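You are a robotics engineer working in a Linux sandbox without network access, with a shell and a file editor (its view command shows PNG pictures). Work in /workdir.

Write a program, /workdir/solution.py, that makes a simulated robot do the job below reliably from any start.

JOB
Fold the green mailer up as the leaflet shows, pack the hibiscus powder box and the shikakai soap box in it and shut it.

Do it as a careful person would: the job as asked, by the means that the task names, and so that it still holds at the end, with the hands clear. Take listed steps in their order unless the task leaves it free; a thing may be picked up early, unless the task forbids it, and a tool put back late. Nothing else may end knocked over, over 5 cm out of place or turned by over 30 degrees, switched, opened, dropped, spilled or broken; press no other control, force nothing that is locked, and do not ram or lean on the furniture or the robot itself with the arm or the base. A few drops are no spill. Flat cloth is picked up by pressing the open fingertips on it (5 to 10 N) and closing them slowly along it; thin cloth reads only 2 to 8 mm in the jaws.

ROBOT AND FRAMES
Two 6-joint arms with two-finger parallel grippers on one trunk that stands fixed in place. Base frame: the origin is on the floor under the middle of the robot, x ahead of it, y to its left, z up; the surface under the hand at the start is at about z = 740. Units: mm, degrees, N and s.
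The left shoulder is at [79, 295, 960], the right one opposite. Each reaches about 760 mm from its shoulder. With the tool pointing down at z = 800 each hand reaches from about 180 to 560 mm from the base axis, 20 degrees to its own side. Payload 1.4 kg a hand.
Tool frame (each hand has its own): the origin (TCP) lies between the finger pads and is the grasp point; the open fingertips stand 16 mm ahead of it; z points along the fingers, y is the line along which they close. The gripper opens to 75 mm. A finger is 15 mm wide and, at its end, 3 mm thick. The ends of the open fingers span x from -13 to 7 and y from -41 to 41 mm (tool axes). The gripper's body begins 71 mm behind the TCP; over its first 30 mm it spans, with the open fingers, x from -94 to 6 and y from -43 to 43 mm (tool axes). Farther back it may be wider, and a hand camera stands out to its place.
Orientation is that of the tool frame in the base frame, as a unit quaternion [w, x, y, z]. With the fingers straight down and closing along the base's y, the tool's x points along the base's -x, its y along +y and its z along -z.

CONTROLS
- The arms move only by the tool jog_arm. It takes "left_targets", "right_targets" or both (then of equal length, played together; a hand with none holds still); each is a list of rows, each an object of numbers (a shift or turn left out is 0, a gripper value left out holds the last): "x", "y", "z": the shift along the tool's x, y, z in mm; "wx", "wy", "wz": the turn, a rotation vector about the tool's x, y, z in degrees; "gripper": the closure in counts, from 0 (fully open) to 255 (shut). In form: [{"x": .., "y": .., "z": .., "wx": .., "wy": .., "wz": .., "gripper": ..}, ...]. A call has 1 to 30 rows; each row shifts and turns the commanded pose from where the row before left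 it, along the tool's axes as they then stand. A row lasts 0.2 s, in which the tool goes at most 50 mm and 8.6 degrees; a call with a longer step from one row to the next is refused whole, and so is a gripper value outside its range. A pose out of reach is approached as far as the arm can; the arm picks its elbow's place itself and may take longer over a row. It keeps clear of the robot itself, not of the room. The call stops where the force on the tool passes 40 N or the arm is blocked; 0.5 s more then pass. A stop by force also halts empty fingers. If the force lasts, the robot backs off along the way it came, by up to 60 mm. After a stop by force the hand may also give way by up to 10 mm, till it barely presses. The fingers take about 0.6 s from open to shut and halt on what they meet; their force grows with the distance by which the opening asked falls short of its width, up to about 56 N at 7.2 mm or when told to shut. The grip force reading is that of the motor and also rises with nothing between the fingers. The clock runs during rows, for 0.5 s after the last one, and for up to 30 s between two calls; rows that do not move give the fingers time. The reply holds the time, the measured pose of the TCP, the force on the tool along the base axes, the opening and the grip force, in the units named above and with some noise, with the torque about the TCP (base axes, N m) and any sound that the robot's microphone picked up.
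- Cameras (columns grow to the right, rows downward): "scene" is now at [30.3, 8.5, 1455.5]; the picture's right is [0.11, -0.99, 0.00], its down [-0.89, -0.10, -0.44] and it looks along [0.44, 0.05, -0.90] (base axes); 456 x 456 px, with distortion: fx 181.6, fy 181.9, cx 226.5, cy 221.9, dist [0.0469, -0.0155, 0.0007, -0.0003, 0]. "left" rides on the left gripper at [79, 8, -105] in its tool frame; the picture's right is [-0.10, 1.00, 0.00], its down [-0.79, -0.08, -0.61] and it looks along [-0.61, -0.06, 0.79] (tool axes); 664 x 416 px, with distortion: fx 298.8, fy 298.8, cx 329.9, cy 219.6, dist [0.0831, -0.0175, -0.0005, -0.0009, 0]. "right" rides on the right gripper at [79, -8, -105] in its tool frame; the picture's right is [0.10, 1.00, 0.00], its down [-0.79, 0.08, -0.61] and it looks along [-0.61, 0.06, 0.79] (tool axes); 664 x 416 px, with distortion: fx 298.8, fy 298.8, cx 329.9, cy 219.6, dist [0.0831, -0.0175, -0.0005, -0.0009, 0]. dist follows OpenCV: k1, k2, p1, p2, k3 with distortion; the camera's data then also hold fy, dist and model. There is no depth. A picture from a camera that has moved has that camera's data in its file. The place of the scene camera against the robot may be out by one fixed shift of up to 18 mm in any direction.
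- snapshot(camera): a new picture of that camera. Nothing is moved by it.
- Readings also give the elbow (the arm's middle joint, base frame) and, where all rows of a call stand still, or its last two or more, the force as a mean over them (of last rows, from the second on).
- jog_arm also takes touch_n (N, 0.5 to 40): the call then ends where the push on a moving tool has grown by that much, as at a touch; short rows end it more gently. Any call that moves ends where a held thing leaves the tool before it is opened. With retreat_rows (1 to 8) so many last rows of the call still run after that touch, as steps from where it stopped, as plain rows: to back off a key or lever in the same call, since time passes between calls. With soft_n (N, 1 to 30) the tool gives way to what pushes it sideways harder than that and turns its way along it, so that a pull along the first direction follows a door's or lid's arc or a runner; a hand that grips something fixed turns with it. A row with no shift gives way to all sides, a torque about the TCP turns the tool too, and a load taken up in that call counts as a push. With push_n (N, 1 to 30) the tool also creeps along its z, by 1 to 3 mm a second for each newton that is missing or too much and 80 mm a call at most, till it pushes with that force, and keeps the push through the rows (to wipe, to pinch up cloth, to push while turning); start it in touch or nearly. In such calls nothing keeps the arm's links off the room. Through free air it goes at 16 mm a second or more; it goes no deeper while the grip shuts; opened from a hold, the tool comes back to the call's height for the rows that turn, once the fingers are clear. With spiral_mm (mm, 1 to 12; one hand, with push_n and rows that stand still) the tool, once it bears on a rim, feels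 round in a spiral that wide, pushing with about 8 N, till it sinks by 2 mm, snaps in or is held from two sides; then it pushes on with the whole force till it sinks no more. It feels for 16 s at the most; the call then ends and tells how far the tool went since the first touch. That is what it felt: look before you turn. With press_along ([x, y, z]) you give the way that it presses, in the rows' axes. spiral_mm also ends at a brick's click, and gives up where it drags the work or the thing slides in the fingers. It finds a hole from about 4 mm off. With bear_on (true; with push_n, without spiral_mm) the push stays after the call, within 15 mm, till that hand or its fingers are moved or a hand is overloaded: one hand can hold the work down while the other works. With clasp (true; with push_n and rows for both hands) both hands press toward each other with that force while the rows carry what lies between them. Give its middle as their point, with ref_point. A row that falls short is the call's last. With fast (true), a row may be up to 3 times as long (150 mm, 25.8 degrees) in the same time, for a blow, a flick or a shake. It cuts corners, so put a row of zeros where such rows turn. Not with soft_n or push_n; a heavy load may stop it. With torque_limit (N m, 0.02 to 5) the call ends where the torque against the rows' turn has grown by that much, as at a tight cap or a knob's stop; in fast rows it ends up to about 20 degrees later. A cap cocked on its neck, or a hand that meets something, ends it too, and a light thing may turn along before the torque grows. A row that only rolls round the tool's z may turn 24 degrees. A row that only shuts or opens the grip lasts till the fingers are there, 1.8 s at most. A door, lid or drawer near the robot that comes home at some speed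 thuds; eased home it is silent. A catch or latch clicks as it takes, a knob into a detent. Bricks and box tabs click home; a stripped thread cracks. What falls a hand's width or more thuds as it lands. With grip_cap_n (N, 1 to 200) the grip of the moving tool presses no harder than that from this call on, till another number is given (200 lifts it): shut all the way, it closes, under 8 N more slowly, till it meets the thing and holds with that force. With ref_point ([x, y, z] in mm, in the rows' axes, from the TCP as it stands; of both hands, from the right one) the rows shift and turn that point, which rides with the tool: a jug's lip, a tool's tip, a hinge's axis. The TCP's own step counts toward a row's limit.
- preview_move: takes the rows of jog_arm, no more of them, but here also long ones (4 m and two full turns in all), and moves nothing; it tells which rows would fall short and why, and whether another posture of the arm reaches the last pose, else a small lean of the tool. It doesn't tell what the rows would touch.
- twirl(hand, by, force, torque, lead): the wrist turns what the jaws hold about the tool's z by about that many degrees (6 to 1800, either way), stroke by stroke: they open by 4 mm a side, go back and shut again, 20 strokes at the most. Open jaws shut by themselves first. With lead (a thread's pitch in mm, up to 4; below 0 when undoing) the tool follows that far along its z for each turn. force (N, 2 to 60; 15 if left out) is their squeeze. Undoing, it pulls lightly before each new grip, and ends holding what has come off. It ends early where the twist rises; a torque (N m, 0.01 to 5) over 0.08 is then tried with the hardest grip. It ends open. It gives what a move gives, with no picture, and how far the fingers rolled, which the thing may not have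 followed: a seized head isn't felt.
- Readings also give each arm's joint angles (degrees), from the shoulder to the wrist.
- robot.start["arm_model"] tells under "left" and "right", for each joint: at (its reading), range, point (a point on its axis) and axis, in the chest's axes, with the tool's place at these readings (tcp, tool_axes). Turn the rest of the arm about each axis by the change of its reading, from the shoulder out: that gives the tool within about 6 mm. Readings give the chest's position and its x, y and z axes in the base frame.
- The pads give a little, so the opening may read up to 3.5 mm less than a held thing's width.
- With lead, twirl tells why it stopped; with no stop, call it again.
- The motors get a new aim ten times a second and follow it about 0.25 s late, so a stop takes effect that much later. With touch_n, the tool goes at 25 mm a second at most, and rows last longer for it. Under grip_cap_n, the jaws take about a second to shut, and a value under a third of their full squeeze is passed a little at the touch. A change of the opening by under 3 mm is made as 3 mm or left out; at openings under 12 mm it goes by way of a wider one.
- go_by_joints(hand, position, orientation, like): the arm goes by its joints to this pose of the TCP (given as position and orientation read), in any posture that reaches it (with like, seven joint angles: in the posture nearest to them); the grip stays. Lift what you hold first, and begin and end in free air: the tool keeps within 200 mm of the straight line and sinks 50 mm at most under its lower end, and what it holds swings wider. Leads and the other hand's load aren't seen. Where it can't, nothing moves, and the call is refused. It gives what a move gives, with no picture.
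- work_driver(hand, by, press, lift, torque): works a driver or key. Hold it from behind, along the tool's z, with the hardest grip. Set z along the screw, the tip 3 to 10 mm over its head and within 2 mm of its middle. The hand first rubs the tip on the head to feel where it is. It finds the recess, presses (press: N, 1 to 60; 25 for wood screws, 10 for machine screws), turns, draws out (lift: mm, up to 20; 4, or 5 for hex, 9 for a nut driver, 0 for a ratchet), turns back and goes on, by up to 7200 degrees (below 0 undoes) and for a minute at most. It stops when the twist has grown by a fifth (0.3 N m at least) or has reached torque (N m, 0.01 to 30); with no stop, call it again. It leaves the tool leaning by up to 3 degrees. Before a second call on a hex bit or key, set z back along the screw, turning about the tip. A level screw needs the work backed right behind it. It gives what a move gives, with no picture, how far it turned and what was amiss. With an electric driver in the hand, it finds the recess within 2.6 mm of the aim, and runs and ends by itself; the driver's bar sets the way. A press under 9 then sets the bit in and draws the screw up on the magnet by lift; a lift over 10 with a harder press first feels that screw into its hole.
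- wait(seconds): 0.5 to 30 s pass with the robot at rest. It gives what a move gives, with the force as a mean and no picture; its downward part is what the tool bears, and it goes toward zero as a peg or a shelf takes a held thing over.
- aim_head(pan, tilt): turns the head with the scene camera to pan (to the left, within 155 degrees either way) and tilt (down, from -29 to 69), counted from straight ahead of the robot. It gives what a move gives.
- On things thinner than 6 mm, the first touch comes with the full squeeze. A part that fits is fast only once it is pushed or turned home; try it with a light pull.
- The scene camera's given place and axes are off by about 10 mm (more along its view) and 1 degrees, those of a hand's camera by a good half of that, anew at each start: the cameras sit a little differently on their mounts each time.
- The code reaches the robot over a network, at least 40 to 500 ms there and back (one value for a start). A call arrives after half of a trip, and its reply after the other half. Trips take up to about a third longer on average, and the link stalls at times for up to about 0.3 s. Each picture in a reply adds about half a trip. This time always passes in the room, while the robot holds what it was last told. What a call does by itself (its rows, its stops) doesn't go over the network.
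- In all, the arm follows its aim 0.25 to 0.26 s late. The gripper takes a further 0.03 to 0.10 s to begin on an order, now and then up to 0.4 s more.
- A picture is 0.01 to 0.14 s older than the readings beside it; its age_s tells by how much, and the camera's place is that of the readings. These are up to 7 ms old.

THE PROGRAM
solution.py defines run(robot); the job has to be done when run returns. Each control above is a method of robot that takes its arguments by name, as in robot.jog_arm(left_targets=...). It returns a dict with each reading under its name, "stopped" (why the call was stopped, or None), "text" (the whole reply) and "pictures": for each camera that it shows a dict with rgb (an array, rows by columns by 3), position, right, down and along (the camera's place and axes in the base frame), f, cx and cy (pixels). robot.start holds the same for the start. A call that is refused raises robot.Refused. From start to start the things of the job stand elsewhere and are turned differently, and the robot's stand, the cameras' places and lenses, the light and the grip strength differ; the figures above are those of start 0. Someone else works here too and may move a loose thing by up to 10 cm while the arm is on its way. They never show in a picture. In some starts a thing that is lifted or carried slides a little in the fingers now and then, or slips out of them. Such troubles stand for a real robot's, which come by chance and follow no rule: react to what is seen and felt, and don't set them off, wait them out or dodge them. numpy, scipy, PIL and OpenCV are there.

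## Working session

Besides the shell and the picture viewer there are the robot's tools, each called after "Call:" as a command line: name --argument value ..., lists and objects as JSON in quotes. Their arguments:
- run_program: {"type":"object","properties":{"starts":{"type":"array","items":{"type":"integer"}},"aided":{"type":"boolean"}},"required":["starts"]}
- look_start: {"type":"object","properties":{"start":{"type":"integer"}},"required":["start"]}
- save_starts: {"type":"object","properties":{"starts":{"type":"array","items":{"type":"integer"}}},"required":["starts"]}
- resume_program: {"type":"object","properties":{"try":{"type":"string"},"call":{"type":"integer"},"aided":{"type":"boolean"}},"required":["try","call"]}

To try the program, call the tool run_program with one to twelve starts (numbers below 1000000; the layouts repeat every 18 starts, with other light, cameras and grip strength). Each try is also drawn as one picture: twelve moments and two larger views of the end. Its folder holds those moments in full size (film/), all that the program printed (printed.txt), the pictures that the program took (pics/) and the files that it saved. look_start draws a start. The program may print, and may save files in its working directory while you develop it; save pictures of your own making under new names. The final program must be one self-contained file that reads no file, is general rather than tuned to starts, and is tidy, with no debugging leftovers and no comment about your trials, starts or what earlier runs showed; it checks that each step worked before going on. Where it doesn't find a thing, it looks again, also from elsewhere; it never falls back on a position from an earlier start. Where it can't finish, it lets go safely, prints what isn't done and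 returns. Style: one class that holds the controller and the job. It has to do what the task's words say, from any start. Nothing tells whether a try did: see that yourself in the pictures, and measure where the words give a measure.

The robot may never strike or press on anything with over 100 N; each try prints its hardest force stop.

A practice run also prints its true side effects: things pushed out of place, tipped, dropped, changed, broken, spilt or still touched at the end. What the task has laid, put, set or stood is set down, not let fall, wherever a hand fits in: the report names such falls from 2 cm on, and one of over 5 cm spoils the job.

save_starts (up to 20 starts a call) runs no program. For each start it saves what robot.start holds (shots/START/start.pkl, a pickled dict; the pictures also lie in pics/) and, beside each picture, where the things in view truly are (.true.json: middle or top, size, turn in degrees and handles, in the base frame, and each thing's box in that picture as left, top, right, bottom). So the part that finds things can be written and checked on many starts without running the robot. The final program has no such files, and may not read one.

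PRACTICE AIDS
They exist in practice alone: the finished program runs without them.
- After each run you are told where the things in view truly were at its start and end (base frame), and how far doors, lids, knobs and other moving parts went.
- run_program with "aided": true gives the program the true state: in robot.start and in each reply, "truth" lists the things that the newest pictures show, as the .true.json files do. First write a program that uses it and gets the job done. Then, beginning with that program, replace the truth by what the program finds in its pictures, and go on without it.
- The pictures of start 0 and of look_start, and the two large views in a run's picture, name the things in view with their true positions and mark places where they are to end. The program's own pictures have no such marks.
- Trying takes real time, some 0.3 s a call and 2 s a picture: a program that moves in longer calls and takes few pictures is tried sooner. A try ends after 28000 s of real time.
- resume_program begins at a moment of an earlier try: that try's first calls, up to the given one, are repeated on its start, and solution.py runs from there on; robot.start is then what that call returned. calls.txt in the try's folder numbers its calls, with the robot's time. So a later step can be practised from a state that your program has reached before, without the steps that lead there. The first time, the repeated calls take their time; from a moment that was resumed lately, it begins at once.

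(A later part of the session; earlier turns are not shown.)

```bash
cd /workdir; ls; ls dev; wc -l dev/*.py; ls runs | tail -5; ls runs/069_start13 runs/069_start13/film
```

```text
dev
geo.py
pics
runs
shots
solution.py
start0
an.py
build.sh
calib.py
cam.py
crop.py
ctl.py
dr.sh
dry.py
e1.py
e10.py
e11.py
e12.py
e13.py
e14.py
e15.py
e16.py
e17.py
e18.py
e19.py
e2.py
e20.py
e21.py
e22.py
e23.py
e24.py
e25.py
e26.py
e27.py
e28.py
e29.py
e3.py
e30.py
e31.py
e32.py
e33.py
e34.py
e35.py
e36.py
e37.py
e38.py
e39.py
e4.py
e40.py
e5.py
e6.py
e7.py
e8.py
e9.py
geom.py
kin.py
lib0.py
model.py
mont.py
prim.py
t1.py
t2.py
t3.py
t4.py
t5.py
vis0.py
zero.py
     9 dev/an.py
    64 dev/calib.py
    12 dev/cam.py
    10 dev/crop.py
   170 dev/ctl.py
    58 dev/dry.py
    26 dev/e1.py
    35 dev/e10.py
    24 dev/e11.py
    38 dev/e12.py
    16 dev/e13.py
    24 dev/e14.py
    25 dev/e15.py
    20 dev/e16.py
    20 dev/e17.py
    18 dev/e18.py
    11 dev/e19.py
    22 dev/e2.py
     7 dev/e20.py
     4 dev/e21.py
    10 dev/e22.py
    11 dev/e23.py
    10 dev/e24.py
     9 dev/e25.py
     7 dev/e26.py
     4 dev/e27.py
    16 dev/e28.py
     8 dev/e29.py
    16 dev/e3.py
    10 dev/e30.py
     7 dev/e31.py
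    18 dev/e32.py
     8 dev/e33.py
    12 dev/e34.py
     9 dev/e35.py
     5 dev/e36.py
    10 dev/e37.py
     8 dev/e38.py
    16 dev/e39.py
    26 dev/e4.py
     3 dev/e40.py
    19 dev/e5.py
    18 dev/e6.py
    33 dev/e7.py
    24 dev/e8.py
    33 dev/e9.py
   131 dev/geom.py
    30 dev/kin.py
    49 dev/lib0.py
    39 dev/model.py
    13 dev/mont.py
   270 dev/prim.py
    11 dev/t1.py
     7 dev/t2.py
    19 dev/t3.py
    14 dev/t4.py
    17 dev/t5.py
    40 dev/vis0.py
    17 dev/zero.py
  1620 total
065_start13
066_start13
067_start13
068_start13
069_start13
runs/069_start13:
calls.txt
film
film.png
log.pkl
pics
printed.txt
solution.py
state_sideR.pkl
trace.txt

runs/069_start13/film:
00_609s.png
01_609s.png
02_623s.png
03_656s.png
04_691s.png
05_731s.png
06_731s.png
07_772s.png
08_776s.png
09_792s.png
10_836s.png
11_858s.png
```

```bash
cd /workdir/dev; cat lib0.py kin.py model.py ctl.py
```

```text
import numpy as np, cv2, pickle, os, sys
from scipy.spatial.transform import Rotation as Rot
from PIL import Image
np.set_printoptions(precision=1,suppress=True,linewidth=200)
def quatR(q): return Rot.from_quat([q[1],q[2],q[3],q[0]]).as_matrix()
def Rquat(R):
    x,y,z,w=Rot.from_matrix(R).as_quat(); return [float(w),float(x),float(y),float(z)]
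def rot(axis,deg): 
    a=np.asarray(axis,float); return Rot.from_rotvec(a/np.linalg.norm(a)*np.radians(deg)).as_matrix()
def unit(v):
    v=np.asarray(v,float); return v/np.linalg.norm(v)
DOWN=np.diag([-1.,1,-1])
X,Y,Z=np.eye(3)
class Bot:
    def __init__(s,robot):
        s.r=robot; s.last=robot.start
        s.cmd={h:s.pose(h) for h in ('left','right')}
    def pose(s,h):
        return np.array(s.last[h+'_position'],float),quatR(s.last[h+'_orientation'])
    def rows(s,h,p,R,n):
        p0,R0=s.cmd[h]; rv=Rot.from_matrix(R0.T@R).as_rotvec()
        out=[];Rk=R0
        for k in range(n):
            d=Rk.T@(p-p0)/n; w=np.degrees(rv)/n
            out.append(dict(x=d[0],y=d[1],z=d[2],wx=w[0],wy=w[1],wz=w[2]))
            Rk=Rk@Rot.from_rotvec(rv/n).as_matrix()
        return out
    def go(s,grip=None,step=40,**kw):
        T={h:kw.pop(h) for h in ('left','right') if h in kw}
        n=1
        for h,(p,R) in T.items():
            p0,R0=s.cmd[h]
            n=max(n,int(np.ceil(np.linalg.norm(np.array(p)-p0)/step)),int(np.ceil(np.degrees(Rot.from_matrix(R0.T@R).magnitude())/8)))
        rows={h:s.rows(h,np.array(p,float),R,n) for h,(p,R) in T.items()}
        if grip is not None:
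            for h in rows: rows[h][0]['gripper']=grip
        for k in range(0,n,30):
            s.last=s.r.jog_arm(**{h+'_targets':[{a:float(b) for a,b in r.items()} for r in rows[h][k:k+30]] for h in rows},**kw)
        for h,(p,R) in T.items():
            s.cmd[h]=(np.array(p,float),R)
            pm,Rm=s.pose(h)
            if getattr(s,'verbose',0): print('t',s.last['time'],h,'cmd',np.array(p,float),'err',pm-p,'rot',np.degrees(Rot.from_matrix(Rm@R.T).as_rotvec()),'F',s.last[h+'_wrist_force'],'q',s.last[h+'_joint angles'],s.last['stopped'])
        return s.last
    def snap(s,cam,name=None):
        r=s.r.snapshot(camera=cam)
        if not hasattr(s,'log'): s.log=[]
        s.log.append(dict(name=name,cam=cam,pic=r['pictures'][cam],read={k:v for k,v in s.last.items() if k not in('pictures',)},truth=r.get('truth')))
        pickle.dump(s.log,open('log.pkl','wb'))
        return r['pictures'][cam]
QLIM=np.array([[-148,173],[-88,118],[2,175],[-88,88],[2,178],[-118,118]],float)
SIDE={'left':1,'right':-1}
def Rx(a):
    c,s=np.cos(np.radians(a)),np.sin(np.radians(a)); return np.array([[1,0,0],[0,c,-s],[0,s,c]])
def Ry(a):
    c,s=np.cos(np.radians(a)),np.sin(np.radians(a)); return np.array([[c,0,s],[0,1,0],[-s,0,c]])
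def Rz(a):
    c,s=np.cos(np.radians(a)),np.sin(np.radians(a)); return np.array([[c,-s,0],[s,c,0],[0,0,1]])
def fk(h,q,full=False):
    s=SIDE[h]; R=Rz(-s*q[0]); b=np.array([60,300.*s,960]); sh=b+R@[20,0,0]
    R2=R@Ry(q[1]); el=sh+R2@[0,0,264]
    R3=R2@Ry(q[2]-90); wr=el+R3@[245,0,60]
    R4=R3@Ry(q[3]-90); W=wr+R4@[0,0,-74]
    R5=R4@Rx(s*(q[4]-90)); R6=R5@Rz(s*q[5])
    p=W+R6@[-44,0,-166.3]
    if full: return p,R6@DOWN,[b,sh,el,wr,W],[-s*Z,R[:,1],R[:,1],R[:,1],s*R4[:,0],s*R5[:,2]]
    return p,R6@DOWN
def ik(h,p,Rt):
    s=SIDE[h]; R6=Rt@DOWN; W=np.asarray(p,float)-R6@[-44,0,-166.3]-[60,300.*s,960]
    a=np.degrees(np.arctan2(W[1],W[0])); M=Rz(-a)@R6
    pitch=np.degrees(np.arctan2(M[0,2],M[2,2])); side=np.degrees(-np.arcsin(np.clip(M[1,2],-1,1))); roll=np.degrees(np.arctan2(M[1,0],M[1,1]))
    w=np.array([np.hypot(W[0],W[1])-20,0,W[2]])-Ry(pitch)@[0,0,-74]
    d=np.hypot(w[0],w[2]); L=np.hypot(245,60)
    c=(d*d-264**2-L*L)/(2*264*L)
    bend=np.degrees(np.arccos(np.clip(c,-1,1)))
    q2=np.degrees(np.arctan2(w[0],w[2])-np.arctan2(L*np.sin(np.radians(bend)),264+L*np.cos(np.radians(bend))))
    q3=bend+np.degrees(np.arctan2(60,245))
    q=np.array([-s*a,q2,q3,pitch+180-q2-q3,90+s*side,s*roll])
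    m=min((q-QLIM[:,0]).min(),(QLIM[:,1]-q).min(),(264+L-d)/2)
    return q,m
TABLE=740.0
THICK=2.7
def _mirror(poly): return [(-x,y) for x,y in poly[::-1]]
def _whole(half): return half+_mirror(half)
_EAR=[(89.9,60),(138.5,60.5),(142.3,64),(142.3,102),(117,115.8),(89.9,117.8)]
_WING=[(82,122),(90,124),(101,128.5),(112.5,137),(125,151),(136,168),(136,204),(82,222.7)]
# name: (parent, point on the hinge, hinge axis, outline in the flat blank)
PANELS={'base':(None,(0,0),(1,0),_whole([(93.3,-56.5),(93.3,56.5)])),
 'front':('base',(0,-56.5),(-1,0),_whole([(4,-109.6),(8,-112.5),(10.5,-119.5),(89.9,-119.5),(89.9,-56.5)])),
 'back':('base',(0,56.5),(1,0),_whole([(89.9,56.5),(89.9,119.6)])),
 'lid':('back',(0,119.6),(1,0),_whole([(82,119.6),(82,229.3)])),
 'tuck':('lid',(0,229.3),(1,0),_whole([(77.5,229.3),(77.5,265),(76,273),(71.5,279.2),(65.3,283.5),(58,285.3)]))}
for _n,_s in (('R',1),('L',-1)):
    _m=(lambda p:p) if _s>0 else _mirror
    PANELS['outer'+_n]=('base',(93.3*_s,0),(0,-_s),_m([(93.3,-58),(156.2,-58),(156.2,58),(93.3,58)]))
    PANELS['top'+_n]=('outer'+_n,(156.2*_s,0),(0,-_s),_m([(156.2,-53.5),(163.1,-53.5),(163.1,53.5),(156.2,53.5)]))
    PANELS['inner'+_n]=('top'+_n,(163.1*_s,0),(0,-_s),_m([(163.1,-53.5),(225.3,-50.6),(225.3,50.6),(163.1,53.5)]))
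    PANELS['bear'+_n]=('back',(89.9*_s,88),(0,-_s),_m(_EAR))
    PANELS['fear'+_n]=('front',(89.9*_s,-88),(0,-_s),_m([(x,-y) for x,y in _EAR[::-1]]))
    PANELS['wing'+_n]=('lid',(82*_s,172),(0,-_s),_m(_WING))
SLOTS=[[(s*83.7,t*18.3),(s*88.7,t*18.3),(s*88.7,t*42),(s*83.7,t*42)] for s in (1,-1) for t in (1,-1)]
def frames(ang):
    """Pose (R,t) of each panel: flat blank coordinates (z from the card's middle) to the mailer frame (z from the table)."""
    F={}
    for n,(par,pt,ax,_) in PANELS.items():
        if par is None: F[n]=(np.eye(3),np.array([0,0,THICK/2])); continue
        R=rot([*ax,0],ang.get(n,0.)); p=np.array([*pt,0.]); Rp,tp=F[par]
        F[n]=(Rp@R,Rp@(p-R@p)+tp)
    return F
def outline_samples(step=4.):
    P=[];N=[]
    polys=[np.array(v[3],'f4') for v in PANELS.values()]
    for poly in polys:
        for a,b in zip(poly,np.roll(poly,-1,0)):
            L=np.linalg.norm(b-a); d=(b-a)/L; n=np.array([d[1],-d[0]]); k=int(L/step)
            for t in (np.arange(k)+.5)/max(k,1):
                p=a+t*(b-a)
                if all(cv2.pointPolygonTest(o,tuple(map(float,p+n*e)),False)<0 for o in polys for e in (1,4,7)): P.append([*p,0]);N.append([*n,0])
    return np.array(P),np.array(N)
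TIP=np.array([0,0,16.]); KP=np.array([80,80,80,10,10,10.])
NAMES={'front wall':'front','back wall':'back','lid':'lid','tuck flap':'tuck'}
for _a,_b in (('right','R'),('left','L')):
    NAMES.update({_a+' outer wall':'outer'+_b,_a+' wall top':'top'+_b,_a+' inner wall':'inner'+_b,_a+' back ear':'bear'+_b,_a+' front ear':'fear'+_b,_a+' lid wing':'wing'+_b})
def tool(z,y=None,x=None):
    z=unit(z)
    if y is not None: y=unit(y-z*(np.asarray(y)@z)); x=np.cross(y,z)
    else: x=unit(x-z*(np.asarray(x)@z)); y=np.cross(z,x)
    return np.array([x,y,z]).T
def angle(A,B): return np.degrees(Rot.from_matrix(A.T@B).magnitude())
def slerp(A,B,f): return A@Rot.from_rotvec(f*Rot.from_matrix(A.T@B).as_rotvec()).as_matrix()
class Ctl:
    LIMIT=1
    def guess(s,**k): pass
    def mark(s): pass
    def map(s,*a): pass
    def search(s,*a,**k): pass
    def __init__(s,robot,state=None):
        s.r=robot; s.last=robot.start; s.C=Calib(); s.log=[]; s.ang={}; s.calls=0; s.seen={}
        s.cmd={h:s.read(h) for h in SIDE}; s.bias={h:np.zeros(3) for h in SIDE}; s.goal={}
        if state:
            S=pickle.load(open(f'/workdir/runs/{state[0]}/state_{state[1]}.pkl','rb'))
            s.C.x=S['x']; s.cmd=S['cmd']; s.bias=S['bias']; s.goal=S['goal']; s.blank=S['blank']; s.ang=S['ang']; s.calls=S['calls']
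    def save(s,name):
        pickle.dump(dict(x=s.C.x,cmd=s.cmd,bias=s.bias,goal=s.goal,blank=s.blank,ang=s.ang,calls=s.calls),open(f'state_{name}.pkl','wb')); print('SAVED',name,'call',s.calls)
    def read(s,h): return np.array(s.last[h+'_position'],float),quatR(s.last[h+'_orientation'])
    def q(s,h): return ik(h,*s.read(h))[0]
    def M(s): return Rz(s.blank[2]),np.array([*s.blank[:2],TABLE])
    def world(s,tip,R):
        M,c=s.M(); return c+M@(np.asarray(tip,float)-R@TIP),M@R
    def tip(s,h):
        g=s.goal[h]; pt=g[2].get('pt',TIP) if len(g)>2 else TIP
        M,c=s.M(); p,R=s.C.true(h,s.q(h)); return M.T@(p+R@pt-c)
    def margin(s,h,tip,R): return ik(h,*s.world(tip,R))[1]
    def call(s,name,**kw):
        s.last=getattr(s.r,name)(**kw); s.calls+=1; s.truth(s.last); s.clicks=getattr(s,'clicks',0)+sum(l.count('click') for l in s.last['text'].split('\n') if l.startswith('heard')); return s.last
    def sync(s):
        """aided: take the mailer's pose from the truth"""
        F=frames(s.ang); A=[[0,0]]; B=[s.true_blank[:2]]
        for n,p in s.piv.items():
            par,pt=PANELS[n][:2]; pt=(pt[0],{'bear':88.7,'fear':-88.7,'wing':172.7}.get(n[:4],pt[1]))
            if par=='base' or all(abs(v)<3 for v in s.ang.values()): A.append((F[par][0]@[*pt,0]+F[par][1])[:2]); B.append(p[:2])
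        A,B=np.array(A,float),np.array(B,float); a,b=A-A.mean(0),B-B.mean(0)
        y=np.degrees(np.arctan2((a[:,0]*b[:,1]-a[:,1]*b[:,0]).sum(),(a*b).sum())) if len(A)>2 else s.true_blank[3]
        s.blank=np.r_[B.mean(0)-Rz(y)[:2,:2]@A.mean(0),y]
    def truth(s,r):
        piv=s.piv={}
        for t in r.get('truth') or []:
            n=NAMES.get(t['name'][13:])
            if n: s.ang[n]=t['now']; piv[n]=t['pivot']
            if t['name']=='green mailer': s.true_blank=(*t['centre'],t['yaw'],t['tilt'])
    def play(s,paths,**kw):
        """paths: hand -> list of (p,R,grip) in reading space, one row each"""
        n=max(len(v) for v in paths.values())
        for k in range(0,n,30):
            args={}
            for h,v in paths.items():
                rows=[]
                for i in range(k,min(k+30,n)):
                    p,R,g=v[min(i,len(v)-1)]; p0,R0=s.cmd[h]; d=R0.T@(p-p0); w=np.degrees(Rot.from_matrix(R0.T@R).as_rotvec())
                    row=dict(zip(('x','y','z','wx','wy','wz'),map(float,np.r_[d,w])))
                    if g is not None: row['gripper']=int(g)
                    rows.append(row); s.cmd[h]=(p,R)
                args[h+'_targets']=rows
            r=s.call('jog_arm',**args,**kw)
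            s.note(paths)
            extra=[l for l in r['text'].split('\n') if not any(l.startswith(a) for a in ('time','left_','right_','chest','head pan','left joints','right joints','stops so'))]
            if extra: print('   >>',s.calls,' | '.join(extra)[:90])
            if r['stopped']:
                for h in paths: s.cmd[h]=s.read(h); s.bias[h]=np.zeros(3)
                return False
        return True
    def note(s,paths):
        M,c=s.M(); tb=getattr(s,'true_blank',None); f=lambda v:','.join('%.0f'%a for a in v)
        mv=f(np.r_[(M.T@(np.array(tb[:3])-c))[:2],tb[2]-741,(tb[3]-s.blank[2]+180)%360-180,tb[4]]) if tb else ''
        ch={n:round(a) for n,a in s.ang.items() if abs(a-s.seen.get(n,-99))>.9}; s.seen.update({n:s.ang[n] for n in ch})
        o=' '.join(f"{h[0]}{'*'*(h in paths)} g{f(s.goal[h][0])} e{f(s.tip(h)-s.goal[h][0])} F{f(M.T@s.last[h+'_wrist_force'])} op{s.last[h+'_opening']:.1f}/{s.last[h+'_gripper_force']:.0f}" for h in SIDE if h in s.goal and np.linalg.norm(s.tip(h)-s.goal[h][0])<60)
        open('trace.txt','a').write(f"{s.calls} {o} mv{mv} {' '.join(f'{n}={a}' for n,a in ch.items())}\n")
    def rows(s,h,way,step,turn,grip):
        out=[]; p0,R0=s.cmd[h]
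        for w in way:
            o=w[2] if len(w)>2 else {}; pt=o.get('pt',TIP); w=(w[0]+w[1]@(TIP-pt),w[1])
            q=s.C.joints(h,*s.world(w[0],w[1]))
            if 'F' in o:
                M,c=s.M(); p,R,pts,ax=fk(h,q,True); at=p+R@pt
                q=q+np.degrees([(np.cross(a,at-b)@(M@o['F'])+a@(M@o.get('T',0*Z)))/1000 for a,b in zip(ax,pts+pts[4:])]/KP)
            p,R=fk(h,q); p=p+s.bias[h]
            m=s.margin(h,w[0],w[1]); q=np.clip(q,QLIM[:,0]+1,QLIM[:,1]-1); p,R=fk(h,q); p=p+s.bias[h]
            if m<s.LIMIT: raise RuntimeError(f'margin {h} {w[0]} {m} {q}')
            n=max(1,int(np.ceil(max(np.linalg.norm(p-p0)/step,angle(R0,R)/turn))))
            g=o.get('g',grip)
            out+=[(p0+(p-p0)*i/n,slerp(R0,R,i/n),g) for i in range(1,n+1)]; p0,R0=p,R
        s.goal[h]=(np.array(way[-1][0],float),*way[-1][1:])
        return out
    def move(s,h,*way,step=30,turn=8,grip=None,**kw):
        return s.play({h:s.rows(h,way,step,turn,grip)},**kw)
    def both(s,L,R,step=30,turn=8,**kw):
        return s.play({'left':s.rows('left',L,step,turn,None),'right':s.rows('right',R,step,turn,None)},**kw)
    def swing(s,h,q1,grip=None):
        q0=ik(h,*s.cmd[h])[0]; s.bias[h]=np.zeros(3); n=1
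        while True:
            P=[fk(h,q0+(q1-q0)*i/n) for i in range(n+1)]
            if all(np.linalg.norm(a[0]-b[0])<40 and angle(a[1],b[1])<8.3 for a,b in zip(P,P[1:])): break
            n+=1
        return [(*a,grip) for a in P[1:]]
    def high(s,h,p,R):
        """joints of a pose over (p,R) that is clear of the lid"""
        top=TABLE+(235 if s.ang.get('back',0)>10 else 130); b=unit((p-[60,300*SIDE[h],0])*[1,1,0])
        up=np.cross(R[:,2],-Z); up=up/(np.linalg.norm(up)+1e-9)*np.arccos(np.clip(-R[2,2],-1,1))
        for _,d,f in sorted((abs(d)+60*f,d,f) for d in (0,-30,30,-60,-100,-150) for f in (0,.25,.5,.75,1)):
            P=p+b*d; P[2]=max(P[2],top); Q=Rot.from_rotvec(up*f).as_matrix()@R
            if ik(h,P,Q)[1]>3: return s.C.joints(h,P,Q)
        print('no high pose'); return s.C.joints(h,p,R)
    def swings(s,h,qs,grip=None):
        rows=[]; c0=s.cmd[h]
        for q in qs: rows+=s.swing(h,q,grip); s.cmd[h]=rows[-1][:2]
        s.cmd[h]=c0; return rows
    def fly(s,h,tip,R,o={},grip=None):
        goal=(np.array(tip,float),R,o); tip=tip+R@(TIP-o.get('pt',TIP)); grip=o.get('g',grip)
        m=s.margin(h,tip,R)
        if m<s.LIMIT: raise RuntimeError(f'margin {h} {tip} {m}')
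        s.goal[h]=goal; w=s.world(tip,R)
        return s.play({h:s.swings(h,[s.high(h,*s.cmd[h]),s.high(h,*w),s.C.joints(h,*w)],grip)})
    def settle(s,h,tol=.8,n=3):
        M,c=s.M()
        for _ in range(n):
            e=s.goal[h][0]-s.tip(h)
            if np.linalg.norm(e)<tol: break
            s.bias[h]=s.bias[h]+M@e*.9; s.move(h,s.goal[h])
    def grip(s,h,g,**kw): s.play({h:[(*s.cmd[h],g)]*2},**kw)
    def home(s,*hs,grip=None):
        s.play({h:s.swings(h,[s.high(h,*s.cmd[h]),ik(h,[300,330*SIDE[h],1000],DOWN)[0]],grip) for h in hs})
    def snap(s,cam,name=''):
        r=s.r.snapshot(camera=cam); s.calls+=1; s.truth(r); p=r['pictures'][cam]
        s.log.append(dict(name=name,cam=cam,pic=p,read={k:v for k,v in s.last.items() if k!='pictures'},truth=r.get('truth'),x=dict(s.C.x),blank=getattr(s,'blank',None),ang=dict(s.ang),true_blank=getattr(s,'true_blank',None)))
        pickle.dump(s.log,open('log.pkl','wb')); return p
    def say(s,tag,h,*names):
        M,c=s.M(); tb=getattr(s,'true_blank',None)
        mv=np.r_[(M.T@(np.array(tb[:3])-c))[:2],tb[2]-741,(tb[3]-s.blank[2]+180)%360-180,tb[4]] if tb else ''
        print(f"{tag:10s} t{s.last['time']:.0f} goal",s.goal[h][0],'tip',s.tip(h),'F',M.T@s.last[h+'_wrist_force'],'op',s.last[h+'_opening'],'|',' '.join(f'{n}={s.ang.get(n,np.nan):.0f}' for n in names),'| mv',np.round(mv).astype(int) if tb else '')
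    def calibrate(s):
        m=[t for t in s.last['truth'] if t['name']=='green mailer'][0]; s.blank=np.array([*m['centre'][:2],m['yaw']]); M,c=s.M()
        s.home('left','right'); rng=np.random.default_rng(1)
        for h in SIDE:
            poses=[]; pic=s.r.start['pictures'][h]
            while len(poses)<60:
                R=Rot.from_rotvec(np.radians([rng.uniform(-45,45),rng.uniform(-40,10),0])).as_matrix()@Rz(rng.uniform(-120,120))@DOWN
                p=c+[rng.uniform(-120,150),rng.uniform(-200,200),rng.uniform(50,110)]
                q,mg=ik(h,p,R); Rc=R@MOUNT_R[h]; tc=p+R@MOUNT_T[h]
                if mg<10 or tc[2]<860: continue
                P=c+PO@M.T; uv=project(pic,P,Rc,tc); vis=(uv[:,0]>0)&(uv[:,0]<664)&(uv[:,1]>0)&(uv[:,1]<300)&((P-tc)@Rc[:,2]>50)
                if vis.mean()>.6: poses.append(q)
            Q=np.array(poses); W=Q*[2,2,1,1,1,.6]; pick=[int(np.argmin(Q[:,5]))]
            while len(pick)<8: pick.append(int(np.argmax(np.min(np.linalg.norm(W[:,None]-W[pick],axis=2),1))))
            for k,q in enumerate(sorted(Q[pick],key=lambda q:q[5])):
                s.play({h:s.swing(h,q,0)+[(*fk(h,q),0)]}); p=s.snap(h,'cal'); s.C.add_flat(h,p,s.blank)
                g=greenness(p)
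                for sg,u in find_tips(p,h).items():
                    i=u.astype(int)
                    if g[i[1]-12:i[1]-4,i[0]-12:i[0]+12].min()>.06: s.C.tips[h].append((APEX*[1,sg,1],u))
            s.home(h,grip=255)
        s.blank=s.C.solve(s.blank,(.5,.5,.3)); print('calib',s.C.rms,len(s.C.views),[len(v) for v in s.C.tips.values()],s.blank)

def G(op): return int(round(255*(1-op/75)))
def cs(a): return np.cos(np.radians(a)),np.sin(np.radians(a))
def W(p,R,F=(0,0,0),pt=TIP,op=None,show=0,T=0*Z,**ang):
    o=dict(T=T,F=np.array(F,float),pt=np.array(pt,float),ang=ang,show=show)
    if op is not None: o['g']=G(op)
    return (np.array(p,float),R,o)
def pad(R,op,side,x=0): return np.array([x,np.sign(R[:,1]@side)*op/2,16])
```

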